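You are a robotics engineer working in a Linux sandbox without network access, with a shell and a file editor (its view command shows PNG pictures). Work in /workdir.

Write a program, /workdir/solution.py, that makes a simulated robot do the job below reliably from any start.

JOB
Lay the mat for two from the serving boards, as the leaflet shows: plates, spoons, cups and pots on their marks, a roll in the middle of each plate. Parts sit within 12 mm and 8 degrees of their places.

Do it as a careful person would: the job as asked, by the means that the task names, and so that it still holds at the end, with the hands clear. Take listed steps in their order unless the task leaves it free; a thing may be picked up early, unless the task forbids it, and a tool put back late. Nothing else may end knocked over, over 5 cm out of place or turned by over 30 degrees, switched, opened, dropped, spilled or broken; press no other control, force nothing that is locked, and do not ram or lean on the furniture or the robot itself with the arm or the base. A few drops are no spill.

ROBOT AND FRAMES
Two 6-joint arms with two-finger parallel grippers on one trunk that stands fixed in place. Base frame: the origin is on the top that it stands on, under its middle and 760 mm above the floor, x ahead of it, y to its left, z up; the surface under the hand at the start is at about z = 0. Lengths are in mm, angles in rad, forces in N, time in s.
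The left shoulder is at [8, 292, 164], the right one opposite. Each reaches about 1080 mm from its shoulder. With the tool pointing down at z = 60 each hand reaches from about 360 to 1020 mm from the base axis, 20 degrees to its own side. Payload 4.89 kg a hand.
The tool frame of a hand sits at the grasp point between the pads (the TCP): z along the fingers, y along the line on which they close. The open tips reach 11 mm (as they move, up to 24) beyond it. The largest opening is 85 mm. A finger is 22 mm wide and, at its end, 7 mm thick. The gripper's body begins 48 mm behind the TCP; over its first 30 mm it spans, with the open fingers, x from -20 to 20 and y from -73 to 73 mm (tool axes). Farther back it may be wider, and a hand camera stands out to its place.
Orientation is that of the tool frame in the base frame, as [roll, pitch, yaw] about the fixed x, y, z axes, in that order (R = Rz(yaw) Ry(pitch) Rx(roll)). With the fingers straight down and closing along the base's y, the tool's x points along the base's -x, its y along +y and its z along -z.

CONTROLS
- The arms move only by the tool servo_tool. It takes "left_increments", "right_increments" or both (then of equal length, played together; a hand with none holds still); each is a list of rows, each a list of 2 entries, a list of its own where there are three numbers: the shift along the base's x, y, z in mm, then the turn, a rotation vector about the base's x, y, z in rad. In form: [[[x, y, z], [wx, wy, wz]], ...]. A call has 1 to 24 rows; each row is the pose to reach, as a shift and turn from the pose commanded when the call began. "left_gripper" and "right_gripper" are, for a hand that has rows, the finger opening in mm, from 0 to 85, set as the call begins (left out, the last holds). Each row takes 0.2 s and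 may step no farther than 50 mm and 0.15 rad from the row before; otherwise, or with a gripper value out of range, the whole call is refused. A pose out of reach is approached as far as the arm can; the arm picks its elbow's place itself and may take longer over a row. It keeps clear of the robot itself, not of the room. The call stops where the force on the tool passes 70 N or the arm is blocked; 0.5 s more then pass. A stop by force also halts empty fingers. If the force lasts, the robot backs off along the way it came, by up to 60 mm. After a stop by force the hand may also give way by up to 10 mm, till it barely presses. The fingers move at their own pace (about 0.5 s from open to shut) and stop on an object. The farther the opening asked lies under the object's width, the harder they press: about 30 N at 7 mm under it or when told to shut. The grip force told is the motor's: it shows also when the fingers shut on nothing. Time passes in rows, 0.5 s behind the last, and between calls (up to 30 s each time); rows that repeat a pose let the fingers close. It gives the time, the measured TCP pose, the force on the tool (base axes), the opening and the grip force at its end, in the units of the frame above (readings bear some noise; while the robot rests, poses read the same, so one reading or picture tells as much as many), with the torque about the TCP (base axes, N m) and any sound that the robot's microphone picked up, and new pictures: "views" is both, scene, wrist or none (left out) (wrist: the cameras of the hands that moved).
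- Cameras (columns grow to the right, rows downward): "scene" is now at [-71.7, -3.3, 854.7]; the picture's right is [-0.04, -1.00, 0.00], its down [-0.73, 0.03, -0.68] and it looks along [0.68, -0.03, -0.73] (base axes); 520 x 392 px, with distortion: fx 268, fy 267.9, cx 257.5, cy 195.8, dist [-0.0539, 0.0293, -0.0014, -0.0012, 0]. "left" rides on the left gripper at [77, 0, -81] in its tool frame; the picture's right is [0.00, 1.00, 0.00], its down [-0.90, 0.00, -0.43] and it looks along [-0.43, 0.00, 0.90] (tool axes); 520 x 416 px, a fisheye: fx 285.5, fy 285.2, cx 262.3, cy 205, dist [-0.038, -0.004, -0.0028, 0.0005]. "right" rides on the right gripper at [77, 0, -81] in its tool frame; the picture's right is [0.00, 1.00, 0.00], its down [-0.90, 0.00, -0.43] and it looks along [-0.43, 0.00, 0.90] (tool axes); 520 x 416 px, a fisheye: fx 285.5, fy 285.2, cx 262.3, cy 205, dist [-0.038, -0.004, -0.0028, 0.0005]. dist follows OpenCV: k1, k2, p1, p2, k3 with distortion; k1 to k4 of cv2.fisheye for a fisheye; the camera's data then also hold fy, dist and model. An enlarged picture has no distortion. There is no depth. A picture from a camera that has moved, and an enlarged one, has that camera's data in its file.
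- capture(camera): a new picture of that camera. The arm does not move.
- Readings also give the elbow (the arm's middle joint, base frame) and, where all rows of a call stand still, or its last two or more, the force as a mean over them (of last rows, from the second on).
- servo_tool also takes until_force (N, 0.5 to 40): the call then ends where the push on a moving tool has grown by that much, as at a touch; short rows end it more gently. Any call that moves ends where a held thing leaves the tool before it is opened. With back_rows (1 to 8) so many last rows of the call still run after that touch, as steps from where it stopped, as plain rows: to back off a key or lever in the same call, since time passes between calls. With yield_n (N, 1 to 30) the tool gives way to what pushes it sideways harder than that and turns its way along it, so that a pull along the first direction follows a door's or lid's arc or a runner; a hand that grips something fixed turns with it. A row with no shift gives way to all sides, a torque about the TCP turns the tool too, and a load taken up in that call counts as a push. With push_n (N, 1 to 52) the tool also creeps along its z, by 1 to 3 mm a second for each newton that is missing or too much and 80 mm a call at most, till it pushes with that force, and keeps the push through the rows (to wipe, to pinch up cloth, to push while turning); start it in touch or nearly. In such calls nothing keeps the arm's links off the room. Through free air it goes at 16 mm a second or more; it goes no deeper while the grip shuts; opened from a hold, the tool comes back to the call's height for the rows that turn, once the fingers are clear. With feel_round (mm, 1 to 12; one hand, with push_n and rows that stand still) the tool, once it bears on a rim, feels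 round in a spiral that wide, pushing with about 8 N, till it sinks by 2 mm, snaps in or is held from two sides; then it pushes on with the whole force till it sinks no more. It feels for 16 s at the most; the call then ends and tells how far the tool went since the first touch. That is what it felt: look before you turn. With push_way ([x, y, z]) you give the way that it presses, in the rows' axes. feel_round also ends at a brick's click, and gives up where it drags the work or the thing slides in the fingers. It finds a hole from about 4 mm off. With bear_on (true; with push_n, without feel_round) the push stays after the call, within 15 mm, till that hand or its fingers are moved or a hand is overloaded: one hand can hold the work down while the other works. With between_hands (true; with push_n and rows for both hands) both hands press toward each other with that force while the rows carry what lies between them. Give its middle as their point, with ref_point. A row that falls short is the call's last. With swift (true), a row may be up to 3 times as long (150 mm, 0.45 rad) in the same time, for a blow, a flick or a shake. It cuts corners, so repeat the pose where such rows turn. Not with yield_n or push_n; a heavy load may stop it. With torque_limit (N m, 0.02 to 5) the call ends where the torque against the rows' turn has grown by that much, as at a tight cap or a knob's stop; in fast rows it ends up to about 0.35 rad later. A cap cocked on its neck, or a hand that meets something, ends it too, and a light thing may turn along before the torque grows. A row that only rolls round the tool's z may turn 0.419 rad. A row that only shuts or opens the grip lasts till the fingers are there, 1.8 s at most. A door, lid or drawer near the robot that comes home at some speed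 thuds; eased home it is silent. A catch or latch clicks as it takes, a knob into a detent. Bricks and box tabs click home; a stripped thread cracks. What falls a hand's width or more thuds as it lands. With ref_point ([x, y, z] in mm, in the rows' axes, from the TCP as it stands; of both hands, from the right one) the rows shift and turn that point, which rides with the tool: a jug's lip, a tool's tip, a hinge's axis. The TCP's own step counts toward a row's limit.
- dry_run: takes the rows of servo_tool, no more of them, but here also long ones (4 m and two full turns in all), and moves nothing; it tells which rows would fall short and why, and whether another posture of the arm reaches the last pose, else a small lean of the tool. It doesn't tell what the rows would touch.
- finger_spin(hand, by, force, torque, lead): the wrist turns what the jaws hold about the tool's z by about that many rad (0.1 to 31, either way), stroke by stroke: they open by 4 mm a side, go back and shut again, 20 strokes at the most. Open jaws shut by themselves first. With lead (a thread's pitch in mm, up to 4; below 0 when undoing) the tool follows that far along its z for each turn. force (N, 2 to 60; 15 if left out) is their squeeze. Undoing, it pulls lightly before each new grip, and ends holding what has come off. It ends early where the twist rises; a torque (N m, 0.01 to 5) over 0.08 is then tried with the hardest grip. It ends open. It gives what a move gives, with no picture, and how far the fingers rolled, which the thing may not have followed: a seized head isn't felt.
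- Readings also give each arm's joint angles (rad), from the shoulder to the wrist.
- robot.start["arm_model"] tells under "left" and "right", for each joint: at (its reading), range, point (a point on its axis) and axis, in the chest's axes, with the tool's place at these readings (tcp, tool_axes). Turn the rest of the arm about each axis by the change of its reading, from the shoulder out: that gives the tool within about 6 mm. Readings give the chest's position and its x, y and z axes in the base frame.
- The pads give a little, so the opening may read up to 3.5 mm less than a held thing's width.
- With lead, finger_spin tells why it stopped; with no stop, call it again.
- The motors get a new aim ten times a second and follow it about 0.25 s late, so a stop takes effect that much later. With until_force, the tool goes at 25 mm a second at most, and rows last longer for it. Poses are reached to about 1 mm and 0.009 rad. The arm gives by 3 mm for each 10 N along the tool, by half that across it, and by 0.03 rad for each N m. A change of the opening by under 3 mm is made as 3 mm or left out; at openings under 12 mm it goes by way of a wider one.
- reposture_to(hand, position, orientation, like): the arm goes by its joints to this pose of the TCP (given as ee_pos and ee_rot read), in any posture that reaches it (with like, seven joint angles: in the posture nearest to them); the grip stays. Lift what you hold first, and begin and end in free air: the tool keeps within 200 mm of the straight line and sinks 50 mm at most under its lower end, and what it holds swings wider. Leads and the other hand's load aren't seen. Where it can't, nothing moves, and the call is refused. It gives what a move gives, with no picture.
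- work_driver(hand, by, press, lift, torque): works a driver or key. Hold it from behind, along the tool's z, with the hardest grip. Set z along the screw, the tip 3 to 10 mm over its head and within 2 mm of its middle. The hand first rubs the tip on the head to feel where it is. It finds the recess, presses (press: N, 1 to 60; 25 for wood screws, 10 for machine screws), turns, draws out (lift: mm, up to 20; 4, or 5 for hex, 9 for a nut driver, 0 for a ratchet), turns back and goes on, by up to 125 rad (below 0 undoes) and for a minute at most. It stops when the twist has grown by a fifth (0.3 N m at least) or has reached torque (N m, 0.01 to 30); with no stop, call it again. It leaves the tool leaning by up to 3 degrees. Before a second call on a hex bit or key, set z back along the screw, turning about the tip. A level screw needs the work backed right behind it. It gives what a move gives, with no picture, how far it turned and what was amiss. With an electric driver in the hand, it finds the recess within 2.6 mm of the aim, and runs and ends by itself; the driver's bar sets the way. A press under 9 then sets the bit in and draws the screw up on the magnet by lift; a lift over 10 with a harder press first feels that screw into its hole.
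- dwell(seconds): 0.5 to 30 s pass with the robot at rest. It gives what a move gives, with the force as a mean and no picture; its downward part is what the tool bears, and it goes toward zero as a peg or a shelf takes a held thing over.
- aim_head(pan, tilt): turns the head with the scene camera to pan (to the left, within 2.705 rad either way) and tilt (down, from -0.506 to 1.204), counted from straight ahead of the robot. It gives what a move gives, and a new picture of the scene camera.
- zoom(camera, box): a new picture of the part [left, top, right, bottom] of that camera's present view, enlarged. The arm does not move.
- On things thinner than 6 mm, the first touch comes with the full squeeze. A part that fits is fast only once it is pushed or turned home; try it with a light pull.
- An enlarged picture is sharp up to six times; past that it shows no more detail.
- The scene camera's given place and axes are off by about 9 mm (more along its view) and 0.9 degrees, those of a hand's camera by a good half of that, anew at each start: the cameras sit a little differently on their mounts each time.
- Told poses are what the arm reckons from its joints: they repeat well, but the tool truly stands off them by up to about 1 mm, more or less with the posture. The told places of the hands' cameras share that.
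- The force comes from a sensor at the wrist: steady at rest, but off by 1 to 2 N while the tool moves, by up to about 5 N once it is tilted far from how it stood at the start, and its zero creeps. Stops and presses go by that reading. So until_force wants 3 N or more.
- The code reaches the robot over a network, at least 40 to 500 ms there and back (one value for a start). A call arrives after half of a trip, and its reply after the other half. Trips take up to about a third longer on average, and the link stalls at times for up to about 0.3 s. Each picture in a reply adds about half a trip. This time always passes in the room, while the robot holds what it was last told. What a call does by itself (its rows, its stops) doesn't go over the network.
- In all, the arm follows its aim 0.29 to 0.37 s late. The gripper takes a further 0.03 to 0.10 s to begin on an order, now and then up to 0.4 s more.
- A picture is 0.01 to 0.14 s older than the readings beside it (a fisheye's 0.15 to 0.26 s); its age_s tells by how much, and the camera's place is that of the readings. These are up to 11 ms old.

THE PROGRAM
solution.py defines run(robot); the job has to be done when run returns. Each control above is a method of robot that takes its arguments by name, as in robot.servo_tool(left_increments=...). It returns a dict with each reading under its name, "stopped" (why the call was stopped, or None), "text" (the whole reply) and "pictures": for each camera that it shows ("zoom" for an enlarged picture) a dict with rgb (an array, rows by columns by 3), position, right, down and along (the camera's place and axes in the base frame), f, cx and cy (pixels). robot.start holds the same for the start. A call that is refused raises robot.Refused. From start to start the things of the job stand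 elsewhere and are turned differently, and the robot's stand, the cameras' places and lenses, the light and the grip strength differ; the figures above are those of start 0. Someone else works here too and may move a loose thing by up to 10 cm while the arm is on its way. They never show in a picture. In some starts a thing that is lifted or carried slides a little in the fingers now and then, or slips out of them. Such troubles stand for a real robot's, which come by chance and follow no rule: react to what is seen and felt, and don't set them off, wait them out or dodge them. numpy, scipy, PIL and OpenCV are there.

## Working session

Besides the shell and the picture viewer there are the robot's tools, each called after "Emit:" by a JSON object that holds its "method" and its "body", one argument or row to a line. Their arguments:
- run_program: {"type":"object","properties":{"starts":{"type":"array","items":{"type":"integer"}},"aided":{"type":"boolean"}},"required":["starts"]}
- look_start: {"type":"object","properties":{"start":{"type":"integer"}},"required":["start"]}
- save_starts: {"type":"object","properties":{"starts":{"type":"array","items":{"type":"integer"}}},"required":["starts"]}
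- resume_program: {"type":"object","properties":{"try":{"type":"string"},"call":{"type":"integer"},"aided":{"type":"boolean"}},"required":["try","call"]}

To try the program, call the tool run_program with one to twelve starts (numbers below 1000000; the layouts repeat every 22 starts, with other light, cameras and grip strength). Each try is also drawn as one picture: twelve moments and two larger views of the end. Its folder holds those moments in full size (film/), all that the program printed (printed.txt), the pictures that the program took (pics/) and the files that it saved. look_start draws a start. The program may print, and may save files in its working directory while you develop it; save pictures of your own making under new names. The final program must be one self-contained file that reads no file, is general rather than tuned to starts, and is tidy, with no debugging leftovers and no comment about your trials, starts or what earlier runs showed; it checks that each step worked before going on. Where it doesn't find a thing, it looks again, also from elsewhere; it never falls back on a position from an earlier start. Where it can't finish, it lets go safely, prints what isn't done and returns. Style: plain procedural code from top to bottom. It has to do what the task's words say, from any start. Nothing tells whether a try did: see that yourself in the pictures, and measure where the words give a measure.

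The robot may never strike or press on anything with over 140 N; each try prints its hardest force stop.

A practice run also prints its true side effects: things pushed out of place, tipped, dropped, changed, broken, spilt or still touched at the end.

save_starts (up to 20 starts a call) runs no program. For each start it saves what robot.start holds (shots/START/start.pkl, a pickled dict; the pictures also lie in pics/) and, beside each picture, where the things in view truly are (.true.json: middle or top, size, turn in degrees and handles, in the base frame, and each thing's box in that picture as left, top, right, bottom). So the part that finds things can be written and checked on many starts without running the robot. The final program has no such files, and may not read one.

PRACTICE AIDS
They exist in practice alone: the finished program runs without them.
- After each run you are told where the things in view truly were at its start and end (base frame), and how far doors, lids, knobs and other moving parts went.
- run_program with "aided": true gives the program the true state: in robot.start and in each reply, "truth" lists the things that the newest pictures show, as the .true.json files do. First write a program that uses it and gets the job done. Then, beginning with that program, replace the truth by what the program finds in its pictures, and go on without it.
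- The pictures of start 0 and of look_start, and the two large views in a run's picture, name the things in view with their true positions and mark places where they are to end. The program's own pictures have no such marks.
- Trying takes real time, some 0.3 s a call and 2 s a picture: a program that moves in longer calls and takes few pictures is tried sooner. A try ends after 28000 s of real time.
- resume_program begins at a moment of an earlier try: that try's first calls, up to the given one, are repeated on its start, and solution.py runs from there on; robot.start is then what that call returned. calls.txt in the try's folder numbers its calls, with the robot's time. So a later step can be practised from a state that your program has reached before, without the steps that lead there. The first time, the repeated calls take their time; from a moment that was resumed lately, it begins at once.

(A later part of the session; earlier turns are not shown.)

View /workdir/runs/004_start2/pics/000_scene.png

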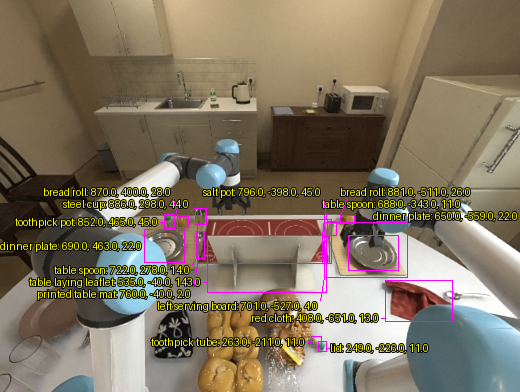

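```bash
cd /workdir; sed -n 119,400p summ.txt | grep -v -E "bag of|lid|tube|cloth|holder"
```

```text
   bread roll [806, 505, 28] [71, 54, 41] -27.0 0 [8.0, 49.0]
   bread roll [855, -480, 28] [71, 54, 41] 180.0 0 [8.0, 49.0]
   dinner plate [620, 458, 22] [230, 230, 27] 0.0 0 [8.0, 35.0]
   dinner plate [645, -608, 22] [230, 230, 27] 88.0 0 [8.0, 35.0]
   printed table mat [760, -40, 2] [620, 300, 4] 90.0 0 [0.0, 4.0]
   salt pot [876, -600, 45] [36, 36, 74] 116.0 0 [8.0, 82.0]
   spoon [426, -875, 8] [188, 40, 17] 90.0 0 [-1.0, 17.0]
   steel cup [582, 225, 25] [56, 55, 72] 156.0 86 [-11.0, 60.0]
   steel cup [894, -366, 44] [56, 55, 72] 80.0 0 [8.0, 80.0]
   table laying leaflet [535, -40, 143] [420, 145, 287] 90.0 0 [0.0, 287.0]
   table spoon [720, 305, 16] [174, 40, 17] 180.0 0 [7.0, 25.0]
   table spoon [761, -380, 14] [174, 40, 17] -82.0 1 [4.0, 24.0]
   toothpick pot [787, 407, 45] [36, 36, 74] -88.0 0 [8.0, 82.0]
===  11 [618.3, 137.2, 258.4] [457.7, -411.8, 242.0] [-0.162, 0.782] [-70.6 -14.6 858.3] [-0.0, -0.2, 164.2]
   bread roll [884, -596, 28] [71, 54, 41] -159.0 0 [8.0, 49.0]
   bread roll [903, 301, 28] [71, 54, 41] -11.0 0 [8.0, 49.0]
   dinner plate [665, -663, 22] [230, 230, 27] 170.0 0 [8.0, 35.0]
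   dinner plate [690, 363, 22] [230, 230, 27] 90.0 0 [8.0, 35.0]
   printed table mat [760, -140, 2] [620, 300, 4] 90.0 0 [0.0, 4.0]
   right serving board [740, 330, 4] [300, 340, 8] 90.0 0 [0.0, 8.0]
   salt pot [799, -489, 45] [36, 36, 74] -106.0 0 [8.0, 82.0]
   steel cup [872, 198, 44] [56, 55, 72] 174.0 0 [8.0, 80.0]
   steel cup [883, -481, 44] [56, 55, 72] 2.0 0 [8.0, 80.0]
   table laying leaflet [535, -140, 143] [420, 145, 287] 90.0 0 [0.0, 287.0]
   table spoon [643, -482, 16] [174, 40, 17] -1.0 0 [7.0, 25.0]
   table spoon [702, 142, 14] [174, 40, 17] 114.0 1 [4.0, 24.0]
   toothpick pot [801, 182, 45] [36, 36, 74] 166.0 0 [8.0, 82.0]
===  12 [612.2, 87.8, 289.9] [613.1, -492.7, 300.6] [0.03, 0.843] [-72.9   2.6 852.9] [0.1, -0.1, 164.0]
   bread roll [855, -480, 28] [71, 54, 41] 180.0 0 [8.0, 49.0]
   bread roll [925, 448, 25] [71, 54, 41] -78.0 16 [-4.0, 54.0]
   dinner plate [675, -543, 22] [230, 230, 27] 90.0 0 [8.0, 35.0]
   dinner plate [690, 463, 22] [230, 230, 27] 90.0 0 [8.0, 35.0]
   left serving board [725, -510, 4] [300, 340, 8] 90.0 0 [0.0, 8.0]
   printed table mat [760, -40, 2] [620, 300, 4] 90.0 0 [0.0, 4.0]
   salt pot [847, -637, 45] [36, 36, 74] 111.0 0 [8.0, 82.0]
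   steel cup [874, -349, 43] [56, 55, 72] 76.0 9 [2.0, 84.0]
   steel cup [882, 302, 44] [56, 55, 72] 95.0 0 [8.0, 80.0]
   table laying leaflet [535, -40, 143] [420, 145, 287] 90.0 0 [0.0, 287.0]
   table spoon [692, 246, 14] [174, 40, 17] 109.0 1 [4.0, 24.0]
   table spoon [705, -385, 16] [174, 40, 17] 180.0 0 [7.0, 25.0]
   toothpick pot [857, 545, 45] [36, 36, 74] -130.0 0 [8.0, 82.0]
===  13 [618.5, 135.7, 269.2] [573.5, -408.4, 338.5] [0.021, 0.719] [-66.2   1.9 864. ] [-0.0, 0.0, 163.9]
   bread roll [855, -480, 28] [71, 54, 41] -180.0 0 [8.0, 49.0]
   bread roll [869, 422, 28] [71, 54, 41] -177.0 0 [8.0, 49.0]
   dinner plate [675, -543, 22] [230, 230, 27] 90.0 0 [8.0, 35.0]
   dinner plate [690, 463, 22] [230, 230, 27] 90.0 0 [8.0, 35.0]
   left serving board [725, -510, 4] [300, 340, 8] 90.0 0 [0.0, 8.0]
   printed table mat [760, -40, 2] [620, 300, 4] 90.0 0 [0.0, 4.0]
   right serving board [740, 430, 4] [300, 340, 8] 90.0 0 [0.0, 8.0]
   salt pot [773, -374, 45] [36, 36, 74] -20.0 0 [8.0, 82.0]
   steel cup [877, -366, 44] [56, 55, 72] 23.0 0 [8.0, 80.0]
   steel cup [899, 282, 44] [56, 55, 72] 145.0 0 [8.0, 80.0]
   table laying leaflet [535, -40, 143] [420, 145, 287] 90.0 0 [0.0, 287.0]
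   table spoon [644, -335, 13] [174, 40, 17] -41.0 3 [0.0, 25.0]
   table spoon [676, 276, 13] [174, 40, 17] -162.0 2 [2.0, 25.0]
   toothpick pot [891, 558, 45] [36, 36, 74] -169.0 0 [8.0, 82.0]
===  14 [533.6, 172.9, 317.8] [655.7, -339.8, 309.1] [-0.014, 0.829] [-72.1  -1.2 854.1] [-0.1, 0.1, 164.0]
   bread roll [862, 487, 28] [71, 54, 41] -168.0 0 [8.0, 49.0]
   bread roll [908, -477, 26] [71, 54, 41] 145.0 14 [-5.0, 56.0]
   dinner plate [618, 484, 22] [230, 230, 27] -3.0 0 [8.0, 35.0]
   dinner plate [675, -543, 22] [230, 230, 27] 90.0 0 [8.0, 35.0]
   left serving board [725, -510, 4] [300, 340, 8] 90.0 0 [0.0, 8.0]
   printed table mat [760, -40, 2] [620, 300, 4] 90.0 0 [0.0, 4.0]
   right serving board [712, 441, 4] [300, 340, 8] 89.0 0 [0.0, 8.0]
   salt pot [859, -643, 45] [36, 36, 74] -48.0 0 [8.0, 82.0]
   steel cup [842, -343, 42] [56, 55, 72] 0.0 7 [3.0, 81.0]
   steel cup [862, 316, 44] [56, 55, 72] -3.0 0 [8.0, 80.0]
   table laying leaflet [535, -40, 143] [420, 145, 287] 90.0 0 [0.0, 287.0]
   table spoon [689, 316, 16] [174, 40, 17] 179.0 0 [7.0, 25.0]
   table spoon [705, -385, 16] [174, 40, 17] 180.0 0 [7.0, 25.0]
   toothpick pot [856, 560, 45] [36, 36, 74] 60.0 0 [8.0, 82.0]
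===  15 [544.5, 133.1, 301.4] [559.5, -390.7, 242.8] [-0.065, 0.867] [-74.6  -5.6 850.8] [-0.1, -0.0, 164.1]
   bread roll [870, 350, 28] [71, 54, 41] 180.0 0 [8.0, 49.0]
   bread roll [879, -585, 28] [71, 54, 41] 132.0 0 [8.0, 49.0]
   dinner plate [666, 407, 22] [230, 230, 27] -179.0 0 [8.0, 35.0]
   dinner plate [675, -593, 22] [230, 230, 27] 90.0 0 [8.0, 35.0]
   left serving board [725, -560, 4] [300, 340, 8] 90.0 0 [0.0, 8.0]
   salt pot [886, -673, 45] [36, 36, 74] 11.0 0 [8.0, 82.0]
   steel cup [836, 267, 44] [56, 55, 72] -151.0 0 [8.0, 80.0]
   steel cup [876, -403, 43] [56, 55, 72] 118.0 11 [1.0, 86.0]
   table laying leaflet [535, -90, 143] [420, 145, 287] 90.0 0 [0.0, 287.0]
   table spoon [673, 210, 13] [174, 40, 17] 34.0 2 [2.0, 25.0]
   table spoon [705, -435, 16] [174, 40, 17] 180.0 0 [7.0, 25.0]
   toothpick [262, -262, 7] [44, 2, 2] -133.0 6 [5.0, 8.0]
   toothpick [264, -264, 5] [44, 2, 2] -133.0 73 [4.0, 7.0]
   toothpick pot [880, 451, 45] [36, 36, 74] 36.0 0 [8.0, 82.0]
===  16 [655.3, 92.8, 269.0] [586.1, -459.7, 285.9] [-0.138, 0.688] [-65.5 -13.1 867.2] [-0.1, 0.1, 164.0]
   bread roll [870, 400, 28] [71, 54, 41] 180.0 0 [8.0, 49.0]
   bread roll [912, -495, 25] [71, 54, 41] -3.0 12 [-3.0, 53.0]
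   dinner plate [658, -592, 22] [230, 230, 27] 170.0 0 [8.0, 35.0]
   dinner plate [690, 463, 22] [230, 230, 27] 90.0 0 [8.0, 35.0]
   left serving board [725, -510, 4] [300, 340, 8] 90.0 0 [0.0, 8.0]
   printed table mat [760, -40, 2] [620, 300, 4] 90.0 0 [0.0, 4.0]
   right serving board [740, 430, 4] [300, 340, 8] 90.0 0 [0.0, 8.0]
   salt pot [828, -545, 45] [36, 36, 74] -110.0 0 [8.0, 82.0]
   steel cup [883, 287, 44] [56, 55, 72] -13.0 0 [8.0, 80.0]
   steel cup [884, -409, 44] [56, 55, 72] -171.0 0 [8.0, 80.0]
   table laying leaflet [535, -40, 143] [420, 145, 287] 90.0 0 [0.0, 287.0]
   table spoon [720, 305, 16] [174, 40, 17] 180.0 0 [7.0, 25.0]
   table spoon [753, -367, 13] [174, 40, 17] 37.0 2 [2.0, 25.0]
   toothpick pot [902, 478, 45] [36, 36, 74] -161.0 0 [8.0, 82.0]
===  17 [640.5, 92.7, 276.7] [515.6, -397.4, 333.1] [-0.059, 0.831] [-72.3  -5.2 854. ] [-0.1, -0.0, 164.0]
   bread roll [855, -480, 28] [71, 54, 41] 180.0 0 [8.0, 49.0]
   bread roll [870, 400, 28] [71, 54, 41] 180.0 0 [8.0, 49.0]
   dinner plate [675, -543, 22] [230, 230, 27] 90.0 0 [8.0, 35.0]
   dinner plate [690, 463, 22] [230, 230, 27] 90.0 0 [8.0, 35.0]
   left serving board [725, -510, 4] [300, 340, 8] 90.0 0 [0.0, 8.0]
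   printed table mat [760, -40, 2] [620, 300, 4] 90.0 0 [0.0, 4.0]
   right serving board [740, 430, 4] [300, 340, 8] 90.0 0 [0.0, 8.0]
   salt pot [892, -557, 45] [36, 36, 74] -155.0 0 [8.0, 82.0]
   steel cup [879, -352, 43] [56, 55, 72] -176.0 10 [2.0, 84.0]
   steel cup [907, 323, 44] [56, 55, 72] 152.0 0 [8.0, 80.0]
   table laying leaflet [535, -40, 143] [420, 145, 287] 90.0 0 [0.0, 287.0]
   table spoon [660, 267, 10] [174, 40, 17] 1.0 2 [-1.0, 21.0]
   table spoon [667, -387, 16] [174, 40, 17] -4.0 0 [7.0, 25.0]
   toothpick pot [833, 632, 18] [36, 36, 74] 3.0 90 [-3.0, 39.0]
===  18 [540.7, 149.1, 318.8] [544.0, -374.7, 278.0] [-0.016, 0.838] [-72.7  -1.4 853.3] [0.1, -0.0, 164.0]
   bread roll [870, 400, 28] [71, 54, 41] 180.0 0 [8.0, 49.0]
   bread roll [911, -469, 25] [71, 54, 41] 144.0 13 [-5.0, 55.0]
   dinner plate [675, -543, 22] [230, 230, 27] 90.0 0 [8.0, 35.0]
   dinner plate [690, 463, 22] [230, 230, 27] 90.0 0 [8.0, 35.0]
   left serving board [725, -510, 4] [300, 340, 8] 90.0 0 [0.0, 8.0]
   salt pot [852, -579, 45] [36, 36, 74] 14.0 0 [8.0, 82.0]
   steel cup [874, -349, 43] [56, 55, 72] 72.0 9 [2.0, 84.0]
   steel cup [882, 283, 44] [56, 55, 72] 14.0 0 [8.0, 80.0]
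   table laying leaflet [535, -40, 143] [420, 145, 287] 90.0 0 [0.0, 287.0]
   table spoon [606, 258, 13] [174, 40, 17] 35.0 3 [0.0, 25.0]
   table spoon [705, -385, 16] [174, 40, 17] 180.0 0 [7.0, 25.0]
   toothpick pot [875, 552, 45] [36, 36, 74] -168.0 0 [8.0, 82.0]
===  19 [548.5, 116.6, 244.9] [480.2, -375.1, 260.2] [-0.056, 0.801] [-70.7  -5.  856.6] [0.1, -0.1, 163.9]
   bread roll [851, -481, 28] [71, 54, 41] -180.0 0 [8.0, 49.0]
   bread roll [870, 400, 28] [71, 54, 41] 180.0 0 [8.0, 49.0]
   dinner plate [647, -567, 22] [230, 230, 27] -81.0 0 [8.0, 35.0]
   dinner plate [690, 463, 22] [230, 230, 27] 90.0 0 [8.0, 35.0]
   left serving board [721, -512, 4] [300, 340, 8] 90.0 0 [0.0, 8.0]
   printed table mat [760, -40, 2] [620, 300, 4] 90.0 0 [0.0, 4.0]
   salt pot [836, -637, 45] [36, 36, 74] 32.0 0 [8.0, 82.0]
   steel cup [850, -396, 44] [56, 55, 72] 90.0 0 [8.0, 80.0]
   steel cup [900, 281, 44] [56, 55, 72] -38.0 0 [8.0, 80.0]
   table laying leaflet [535, -40, 143] [420, 145, 287] 90.0 0 [0.0, 287.0]
   table spoon [669, 276, 13] [174, 40, 17] -169.0 2 [2.0, 25.0]
   table spoon [700, -387, 16] [174, 40, 17] -180.0 0 [7.0, 25.0]
   toothpick pot [855, 543, 45] [36, 36, 74] -65.0 0 [8.0, 82.0]
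===  20 [566.8, 260.0, 323.3] [653.7, -281.9, 272.1] [0.026, 0.794] [-70.1   2.4 857.3] [-0.0, 0.0, 163.9]
   bread roll [816, 619, 28] [71, 54, 41] -109.0 0 [8.0, 49.0]
   bread roll [860, -582, 28] [71, 54, 41] 153.0 0 [8.0, 49.0]
   dinner plate [589, 510, 22] [230, 230, 27] -94.0 0 [8.0, 35.0]
   dinner plate [675, -493, 22] [230, 230, 27] 90.0 0 [8.0, 35.0]
   left serving board [725, -460, 4] [300, 340, 8] 90.0 0 [0.0, 8.0]
   printed table mat [760, 10, 2] [620, 300, 4] 90.0 0 [0.0, 4.0]
   right serving board [740, 480, 4] [300, 340, 8] 90.0 0 [0.0, 8.0]
   salt pot [873, -418, 45] [36, 36, 74] 126.0 0 [8.0, 82.0]
   steel cup [836, 392, 44] [56, 55, 72] -165.0 0 [8.0, 80.0]
   steel cup [855, -345, 44] [56, 55, 72] 90.0 0 [8.0, 80.0]
   table laying leaflet [538, 7, 143] [420, 145, 287] 90.0 0 [0.0, 287.0]
   table spoon [705, -335, 16] [174, 40, 17] 180.0 0 [7.0, 25.0]
   table spoon [768, 411, 16] [174, 40, 17] -90.0 0 [7.0, 25.0]
   toothpick pot [907, 601, 45] [36, 36, 74] 28.0 0 [8.0, 82.0]
===  21 [433.6, 549.6, 353.8] [471.0, -304.1, 335.8] [-0.049, 0.602] [-61.2  -4.8 875.3] [0.0, -0.1, 164.0]
   bread roll [897, 392, 28] [71, 54, 41] -3.0 0 [8.0, 49.0]
   bread roll [906, -473, 26] [71, 54, 41] 92.0 20 [-3.0, 55.0]
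   dinner plate [690, 463, 22] [230, 230, 27] 90.0 0 [8.0, 35.0]
   dinner plate [713, -583, 22] [230, 230, 27] 82.0 0 [8.0, 35.0]
   drinking bottle [570, 785, 117] [66, 66, 233] -90.0 0 [0.0, 233.0]
   fork [340, 598, 11] [195, 25, 22] -172.0 0 [0.0, 22.0]
   orange flask [600, 655, 124] [70, 70, 248] -90.0 0 [0.0, 248.0]
   salt pot [883, -564, 45] [36, 36, 74] -10.0 0 [8.0, 82.0]
   steel cup [852, -362, 44] [56, 55, 72] -39.0 0 [8.0, 80.0]
   steel cup [883, 294, 44] [56, 55, 72] -13.0 0 [8.0, 80.0]
   table laying leaflet [535, -40, 143] [420, 145, 287] 90.0 0 [0.0, 287.0]
   table spoon [720, 305, 16] [174, 40, 17] 180.0 0 [7.0, 25.0]
   table spoon [736, -327, 14] [174, 40, 17] -82.0 1 [4.0, 24.0]
   toothpick pot [853, 536, 45] [36, 36, 74] -125.0 0 [8.0, 82.0]
===  22 [541.1, 148.3, 319.4] [482.1, -376.1, 337.7] [-0.068, 0.888] [-75.9  -5.7 849.1] [0.3, -0.1, 163.9]
   bread roll [845, -485, 28] [71, 54, 41] -180.0 0 [8.0, 49.0]
   bread roll [870, 400, 28] [71, 54, 41] -180.0 0 [8.0, 49.0]
   dinner plate [638, 477, 22] [230, 230, 27] 178.0 0 [8.0, 35.0]
   dinner plate [666, -550, 22] [230, 230, 27] 90.0 0 [8.0, 35.0]
   printed table mat [760, -40, 2] [620, 300, 4] 90.0 0 [0.0, 4.0]
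   salt pot [817, -644, 45] [36, 36, 74] 102.0 0 [8.0, 82.0]
   steel cup [854, -560, 44] [56, 55, 72] 164.0 0 [8.0, 80.0]
   steel cup [883, 264, 42] [56, 55, 72] -164.0 7 [2.0, 82.0]
   table laying leaflet [535, -40, 143] [420, 145, 287] 90.0 0 [0.0, 287.0]
   table spoon [642, -387, 16] [174, 40, 17] -7.0 0 [7.0, 25.0]
   table spoon [720, 305, 16] [174, 40, 17] 180.0 0 [7.0, 25.0]
   toothpick pot [798, 410, 45] [36, 36, 74] 174.0 0 [8.0, 82.0]
===  26 [525.4, 196.2, 343.2] [654.3, -281.9, 272.5] [0.014, 0.791] [-70.    1.3 857.5] [0.1, -0.0, 164.0]
   bread roll [855, -430, 28] [71, 54, 41] -180.0 0 [8.0, 49.0]
   bread roll [878, 390, 28] [71, 54, 41] 104.0 0 [8.0, 49.0]
   dinner plate [675, -493, 22] [230, 230, 27] 90.0 0 [8.0, 35.0]
   dinner plate [688, 527, 22] [230, 230, 27] 89.0 0 [8.0, 35.0]
   left serving board [725, -460, 4] [300, 340, 8] 90.0 0 [0.0, 8.0]
   printed table mat [760, 10, 2] [620, 300, 4] 90.0 0 [0.0, 4.0]
   salt pot [847, -528, 45] [36, 36, 74] 57.0 0 [8.0, 82.0]
   steel cup [855, -345, 44] [56, 55, 72] 90.0 0 [8.0, 80.0]
   steel cup [865, 635, 44] [56, 55, 72] -132.0 0 [8.0, 80.0]
   table laying leaflet [535, 10, 143] [420, 145, 287] 90.0 0 [0.0, 287.0]
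   table spoon [705, -335, 16] [174, 40, 17] 180.0 0 [7.0, 25.0]
   table spoon [715, 368, 16] [174, 40, 17] 179.0 0 [7.0, 25.0]
   toothpick pot [888, 535, 45] [36, 36, 74] -16.0 0 [8.0, 82.0]
```

```bash
cd /workdir; cat > mont.py <<'E'
import pickle,sys,cv2,numpy as np
cam=sys.argv[1]; out=sys.argv[2]; ss=sys.argv[3:]
ims=[]
for s in ss:
    d=pickle.load(open(f'shots/{s}/start.pkl','rb'))
    im=d['pictures'][cam]['rgb'][:,:,::-1].copy()
    cv2.putText(im,str(s),(5,20),0,0.7,(0,255,255),2)
    ims.append(im)
while len(ims)%3: ims.append(ims[0]*0)
cv2.imwrite(out,np.vstack([np.hstack(ims[i:i+3]) for i in range(0,len(ims),3)]))
E
mkdir -p v; python3 mont.py scene v/m_scene.png 0 5 6 7 8 9 10 11 12; python3 mont.py left v/m_left.png 0 5 6 7 8 9 10 11 12;  python3 mont.py right v/m_right.png 0 5 6 7 8 9 10 11 12
```

```text
(no output)
```

View /workdir/v/m_scene.png

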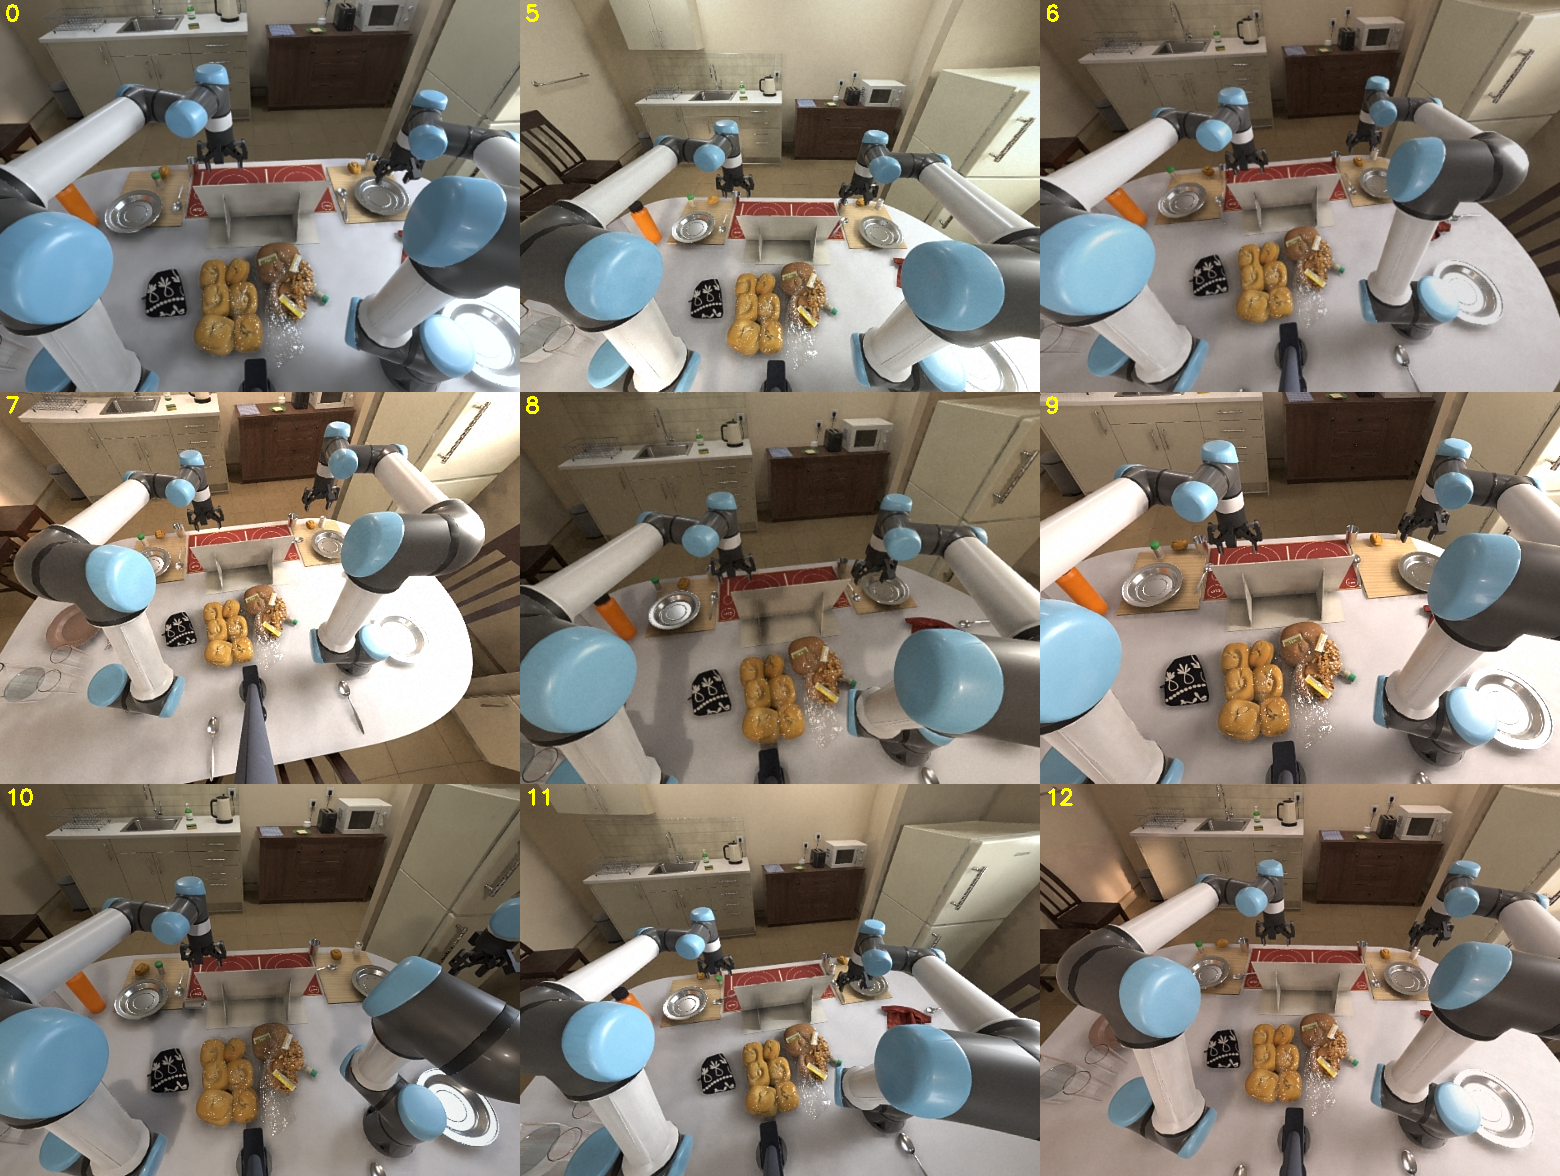

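View /workdir/v/m_left.png

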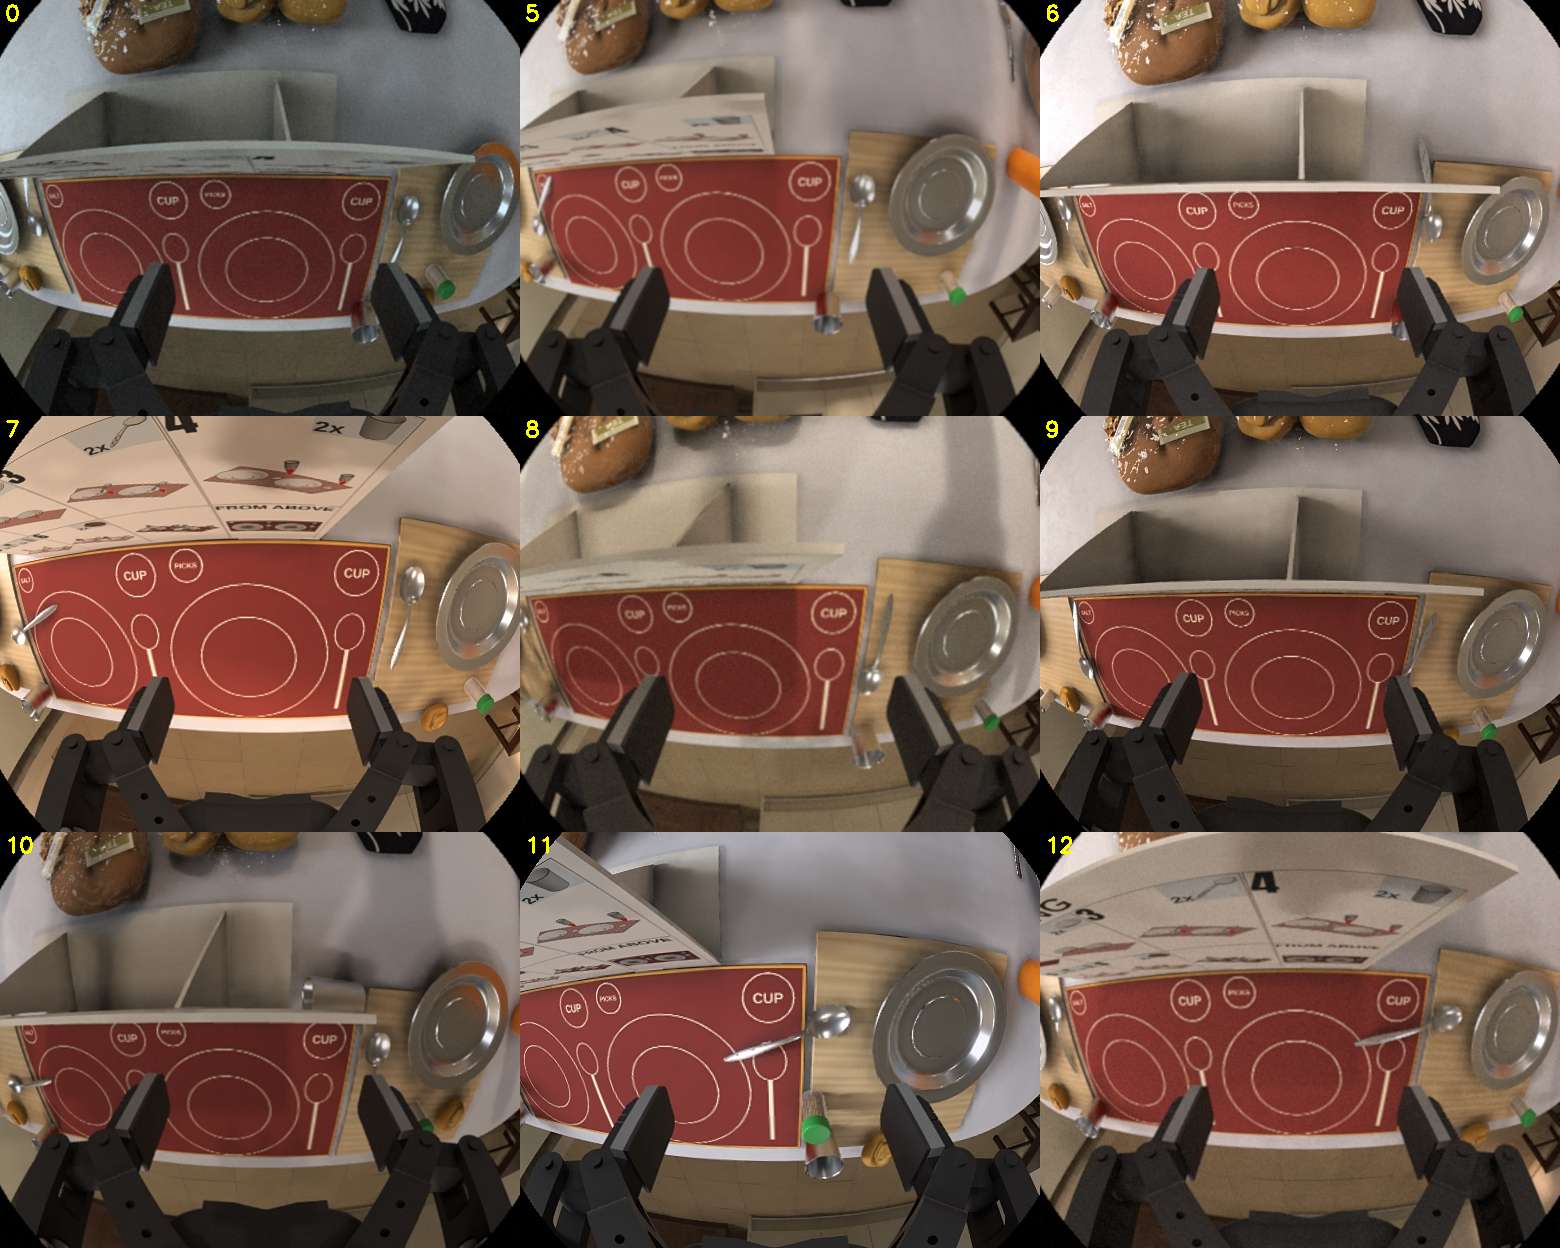

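View /workdir/v/m_right.png

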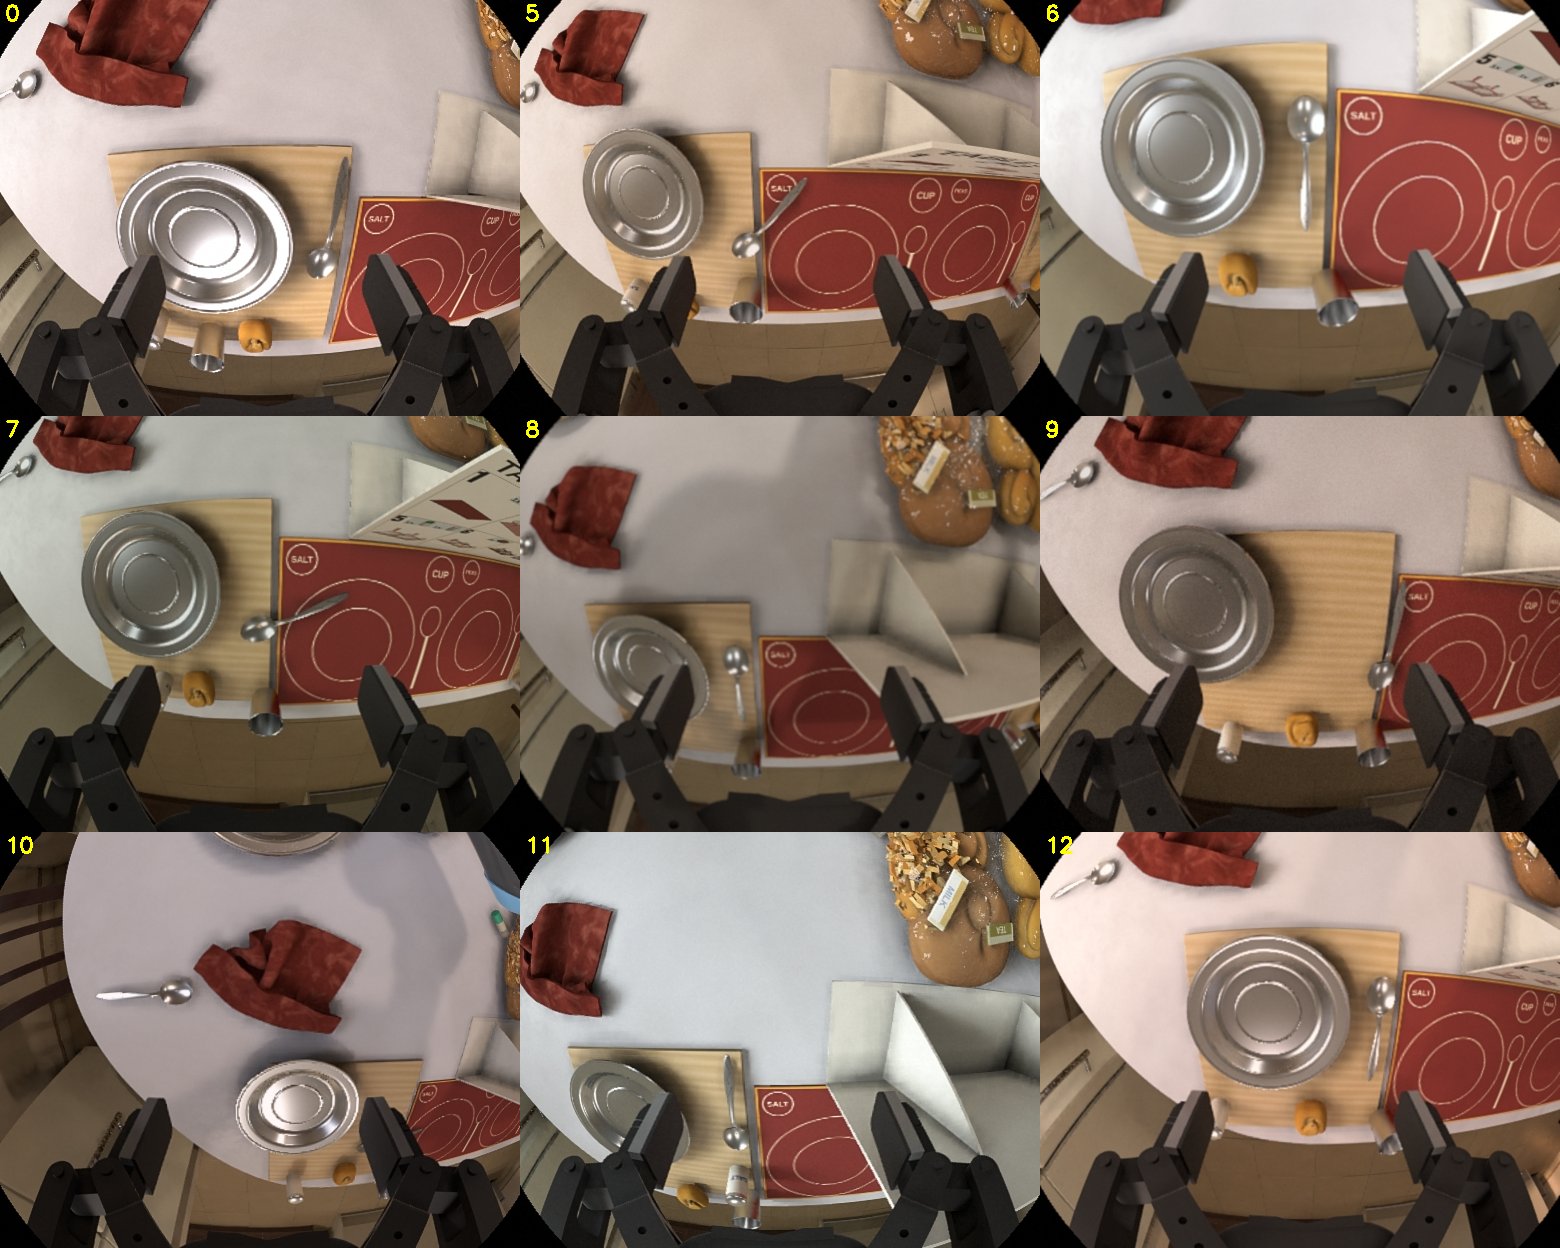

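```bash
cd /workdir; cat > lib0.py <<'E'
import numpy as np, cv2, pickle
from scipy.spatial.transform import Rotation as Rot
DOWN=np.diag([-1.,1,-1])
def Rz(a): return Rot.from_rotvec([0,0,a]).as_matrix()
def Ry(a): return Rot.from_rotvec([0,a,0]).as_matrix()
def Rx(a): return Rot.from_rotvec([a,0,0]).as_matrix()
S={}
def upd(r):
    S.update(r); return r
def pose(h): return np.array(S[h+'_ee_pos'],float), Rot.from_euler('xyz',S[h+'_ee_rot']).as_matrix()
def move(robot,h,p=None,R=None,grip=None,step=45,astep=0.14,turn=None,**kw):
    p0,R0=pose(h)
    d=np.zeros(3) if p is None else np.array(p,float)-p0
    w=np.zeros(3) if R is None else Rot.from_matrix(R@R0.T).as_rotvec()
    if turn is not None: w=np.array(turn,float)
    n=max(1,int(np.ceil(max(np.linalg.norm(d)/step,np.linalg.norm(w)/astep))))
    k=0
    while k<n:
        m=min(24,n-k)
        rows=[[list(map(float,d*(i+1)/n)),list(map(float,w*(i+1)/n))] for i in range(m)]
        a={h+'_increments':rows}
        if grip is not None: a[h+'_gripper']=grip
        r=upd(robot.servo_tool(**a,**kw))
        k+=m
        if r['stopped']: print('STOP',h,r['stopped']); break
    return r
def save(name,pic):
    pickle.dump(pic,open(name+'.pkl','wb'))
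E
cat lib0.py > solution.py; cat >> solution.py <<'E'
def run(robot):
    upd(robot.start)
    for h in ('left','right'):
        p,R=pose(h); r=move(robot,h,[p[0],p[1],400])
    print(r['text'])
    move(robot,'left',[830,0,400],turn=[0,0,-2.0])
    r=move(robot,'left',[830,-40,300],turn=[0,0,-1.14]); print(r['text'])
    r=move(robot,'left',[760,-40,200],Ry(0.75)@Rz(-3.14)@DOWN); print(r['text'])
    r=robot.capture(camera='left'); print(r['text']); print(r.keys())
    for b in ([60,0,460,320],[80,20,270,170],[250,20,440,170],[80,140,270,290],[250,140,440,290]):
        r=robot.zoom(camera='left',box=b); print(r['text'])
        print({k:(v if k!='rgb' else v.shape) for k,v in r['pictures']['zoom'].items()})
E
```

```text
(no output)
```

Emit:
{"method": "run_program", "body": {
  "starts": [0]
}}

```text
start 0: the program ran to its end; ended at 10 s after 11 calls; force stops 0; side effects: none; picture: runs/005_start0/film.png
truly, at the start (base frame, mm): dinner plate middle [666.0, -550.0, 22.0], turned 90.0 degrees; table spoon middle [642.0, -387.0, 16.0], turned -7.0 degrees; steel cup middle [854.0, -560.0, 44.0], turned 164.0 degrees; bread roll middle [845.0, -485.0, 28.0], turned -180.0 degrees; salt pot middle [817.0, -645.0, 45.0], turned 102.0 degrees; dinner plate middle [638.0, 477.0, 22.0], turned 178.0 degrees; table spoon middle [720.0, 305.0, 16.0], turned 180.0 degrees; steel cup middle [883.0, 263.0, 42.0], turned -164.0 degrees; bread roll middle [870.0, 400.0, 28.0], turned 180.0 degrees; toothpick pot middle [798.0, 410.0, 45.0], turned 174.0 degrees; table laying leaflet middle [535.0, -40.0, 143.0], turned 90.0 degrees; left serving board middle [716.0, -516.0, 4.0], turned 90.0 degrees; red cloth middle [408.0, -651.0, 13.0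], its own corners [[357.0, -520.0, 3.0], [330.0, -669.0, 6.0], [351.0, -742.0, 23.0], [466.0, -549.0, 21.0]], 51% lying open; printed table mat middle [760.0, -40.0, 2.0], turned 90.0 degrees; bag of snacks middle [296.0, -96.0, 32.0]; bag of rolls middle [253.0, 80.0, 30.0]
truly, at the end (base frame, mm): dinner plate middle [666.0, -550.0, 22.0], turned 90.0 degrees; table spoon middle [642.0, -387.0, 16.0], turned -7.0 degrees; steel cup middle [854.0, -560.0, 44.0], turned 164.0 degrees; bread roll middle [845.0, -485.0, 28.0], turned -180.0 degrees; salt pot middle [817.0, -645.0, 45.0], turned 102.0 degrees; dinner plate middle [638.0, 477.0, 22.0], turned 178.0 degrees; table spoon middle [720.0, 305.0, 16.0], turned 180.0 degrees; steel cup middle [883.0, 263.0, 42.0], turned -164.0 degrees; bread roll middle [870.0, 400.0, 28.0], turned 180.0 degrees; toothpick pot middle [798.0, 410.0, 45.0], turned 174.0 degrees; table laying leaflet middle [535.0, -40.0, 143.0], turned 90.0 degrees; printed table mat middle [760.0, -40.0, 2.0], turned 90.0 degrees; left serving board middle [716.0, -516.0, 4.0], turned 90.0 degrees; red cloth middle [408.0, -651.0, 13.0], its own corners [[357.0, -520.0, 3.0], [330.0, -669.0, 6.0], [351.0, -742.0, 23.0], [466.0, -549.0, 21.0]], 51% lying open
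.0]]
head pan, tilt: [-0.037, 0.822]
clock: 8.3
left_ee_pos: [738.7, 11.3, 350.7]
left_ee_rot: [-3.033, 0.14, 1.445]
left_force: [0.3, 0.4, 0.6]
left_wrist_torque: [-0.03, 0.03, 0.0]
left_width: 85.2
left_finger_force: 0.1
left_joint angles: [0.323, 1.0, 0.0, 0.024, 0.944, 1.412, -1.386]
left_elbow: [397.1, 300.0, 394.0]
left hand out of reach, approached as far as the arm can: row 4 (row 4: joint 3 at its end (1 is at the shoulder); short by 14.0 mm and 0.14 rad)
right_ee_pos: [541.2, -473.0, 400.2]
right_ee_rot: [3.14, 0.0, 3.14]
right_force: [0.8, 0.5, -0.3]
right_wrist_torque: [-0.06, 0.13, 0.0]
right_width: 85.2
right_finger_force: 0.0
right_joint angles: [-0.391, -0.054, 0.0, 1.489, 1.435, 1.569, -0.389]
right_elbow: [40.9, -405.2, 587.9]
left joints allow a turn about the tool's z of: [1.571, -4.363]
chest position: [0.0, -0.0, 164.1]
chest axes: [[1.0, 0.0, 0.0], [0.0, 1.0, 0.0], [0.0, 0.0, 1.0]]
head pan, tilt: [-0.037, 0.822]
taken
dict_keys(['stopped', 'text', 'taken', 'pictures'])
0.74 times; it has an f, cx and cy of its own
{'position': array([758.6,  97.2, 419.6]), 'right': array([ 0.9844, -0.1383, -0.1085]), 'down': array([-0.0565, -0.8337,  0.5493]), 'along': array([-0.1665, -0.5346, -0.8285]), 'f': 210.1, 'cx': 265.5, 'cy': 336.5, 'age_s': 0.215, 'rgb': (520, 520, 3)}
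1.81 times; it has an f, cx and cy of its own
{'position': array([758.6,  97.2, 419.6]), 'right': array([ 0.9845, -0.1383, -0.1085]), 'down': array([-0.0565, -0.8338,  0.5492]), 'along': array([-0.1664, -0.5346, -0.8286]), 'f': 516.0, 'cx': 503.2, 'cy': 547.2, 'age_s': 0.222, 'rgb': (520, 520, 3)}
1.84 times; it has an f, cx and cy of its own
{'position': array([758.6,  97.2, 419.7]), 'right': array([ 0.9845, -0.1382, -0.1084]), 'down': array([-0.0565, -0.8338,  0.5492]), 'along': array([-0.1663, -0.5346, -0.8286]), 'f': 525.9, 'cx': 27.0, 'cy': 549.0, 'age_s': 0.23, 'rgb': (520, 520, 3)}
2.21 times; it has an f, cx and cy of its own
{'position': array([758.6,  97.3, 419.7]), 'right': array([ 0.9845, -0.1382, -0.1084]), 'down': array([-0.0565, -0.8338,  0.5493]), 'along': array([-0.1663, -0.5346, -0.8286]), 'f': 632.1, 'cx': 502.1, 'cy': 230.4, 'age_s': 0.234, 'rgb': (520, 520, 3)}
2.25 times; it has an f, cx and cy of its own
{'position': array([758.6,  97.3, 419.7]), 'right': array([ 0.9845, -0.1383, -0.1083]), 'down': array([-0.0566, -0.8338,  0.5493]), 'along': array([-0.1663, -0.5346, -0.8286]), 'f': 641.3, 'cx': 28.4, 'cy': 230.3, 'age_s': 0.232, 'rgb': (520, 520, 3)}
```

```bash
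cd /workdir; cat > kin.py <<'E'
import numpy as np, pickle
from scipy.spatial.transform import Rotation as Rot
from scipy.optimize import least_squares
from lib0 import *
st=pickle.load(open('/workdir/shots/0/start.pkl','rb'))
AM=st['arm_model']; CH=np.array(st['chest position'])
J=[0,1,3,4,5,6]
def fk(h,q):
    m=AM[h]; R=np.eye(3); t=np.zeros(3); pts=[]
    for j,a in zip(J,q):
        p=R@np.array(m['point'][j])+t; ax=R@np.array(m['axis'][j]); ax/=np.linalg.norm(ax)
        pts.append(p+CH)
        Q=Rot.from_rotvec(ax*(a-m['at'][j])).as_matrix()
        R=Q@R; t=Q@(t-p)+p
    return R@np.array(m['tcp'])+t+CH, R@np.array(m['tool_axes']).T, np.array(pts)
def ik(h,p,R,q0=None):
    m=AM[h]
    if q0 is None:
        q0=np.array([m['at'][j] for j in J])
    lo=[m['range'][j][0] for j in J]; hi=[m['range'][j][1] for j in J]
    def f(q):
        a,b,_=fk(h,q); return np.r_[a-p,300*Rot.from_matrix(b@R.T).as_rotvec()]
    s=least_squares(f,q0,bounds=(lo,hi)); return s.x,np.linalg.norm(s.fun)
if __name__=='__main__':
    np.set_printoptions(precision=3,suppress=True)
    print(fk('left',[0.323, 1.0, 0.024, 0.944, 1.412, -1.386]))
    for h in ('left','right'):
        print(h, fk(h,[0,0,0.0,0,0,0]))
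    for p,t in [([720,100,170],0.5),([720,100,150],0.7),([700,60,150],0.6),([740,60,120],0.6)]:
        R=Ry(t)@DOWN
        q,e=ik('left',np.array(p),R); print(p,t,R[:,2],q,e, np.array(p)+R@[77,0,-81])
E
python3 kin.py
```

```text
(array([738.463,  11.295, 351.381]), array([[ 0.123,  0.985, -0.125],
       [ 0.983, -0.138, -0.125],
       [-0.14 , -0.108, -0.984]]), array([[ 60.   , 420.   , 164.1  ],
       [ 16.204, 289.161, 164.1  ],
       [396.92 , 299.786, 393.818],
       [714.519, 193.512, 597.605],
       [674.169,  73.112, 597.609],
       [756.235,  28.976, 491.252]]))
left (array([159.92 ,  43.962, 981.219]), array([[-1., -0., -0.],
       [ 0.,  0., -1.],
       [ 0., -1., -0.]]), array([[ 60.   , 420.   , 164.1  ],
       [ 59.999, 282.026, 164.1  ],
       [ 59.941, 412.949, 589.173],
       [ 60.004, 412.984, 981.21 ],
       [ 59.956, 286.003, 981.21 ],
       [159.988, 186.062, 981.215]]))
right (array([159.959, -43.918, 981.18 ]), array([[-1.,  0.,  0.],
       [ 0.,  0.,  1.],
       [ 0.,  1., -0.]]), array([[  60.   , -420.   ,  164.1  ],
       [  59.986, -282.022,  164.1  ],
       [  60.008, -413.02 ,  589.153],
       [  60.021, -412.983,  981.173],
       [  60.005, -286.035,  981.173],
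       [ 160.044, -186.018,  981.233]]))
[720, 100, 170] 0.5 [-0.479  0.    -0.878] [0.231 0.963 0.549 1.024 1.461 0.203] 5.410643080174168e-13 [691.26 100.   278.  ]
[720, 100, 150] 0.7 [-0.644  0.    -0.765] [0.219 1.264 0.035 0.62  1.428 0.17 ] 4.775288288817718 [713.289 100.    261.557]
[700, 60, 150] 0.6 [-0.565  0.    -0.825] [0.277 1.063 0.421 0.902 1.416 0.23 ] 1.6220910507475882e-13 [682.185  60.    260.33 ]
[740, 60, 120] 0.6 [-0.565  0.    -0.825] [0.263 1.294 0.035 0.76  1.42  0.22 ] 7.171168584707749 [722.185  60.    230.33 ]
```

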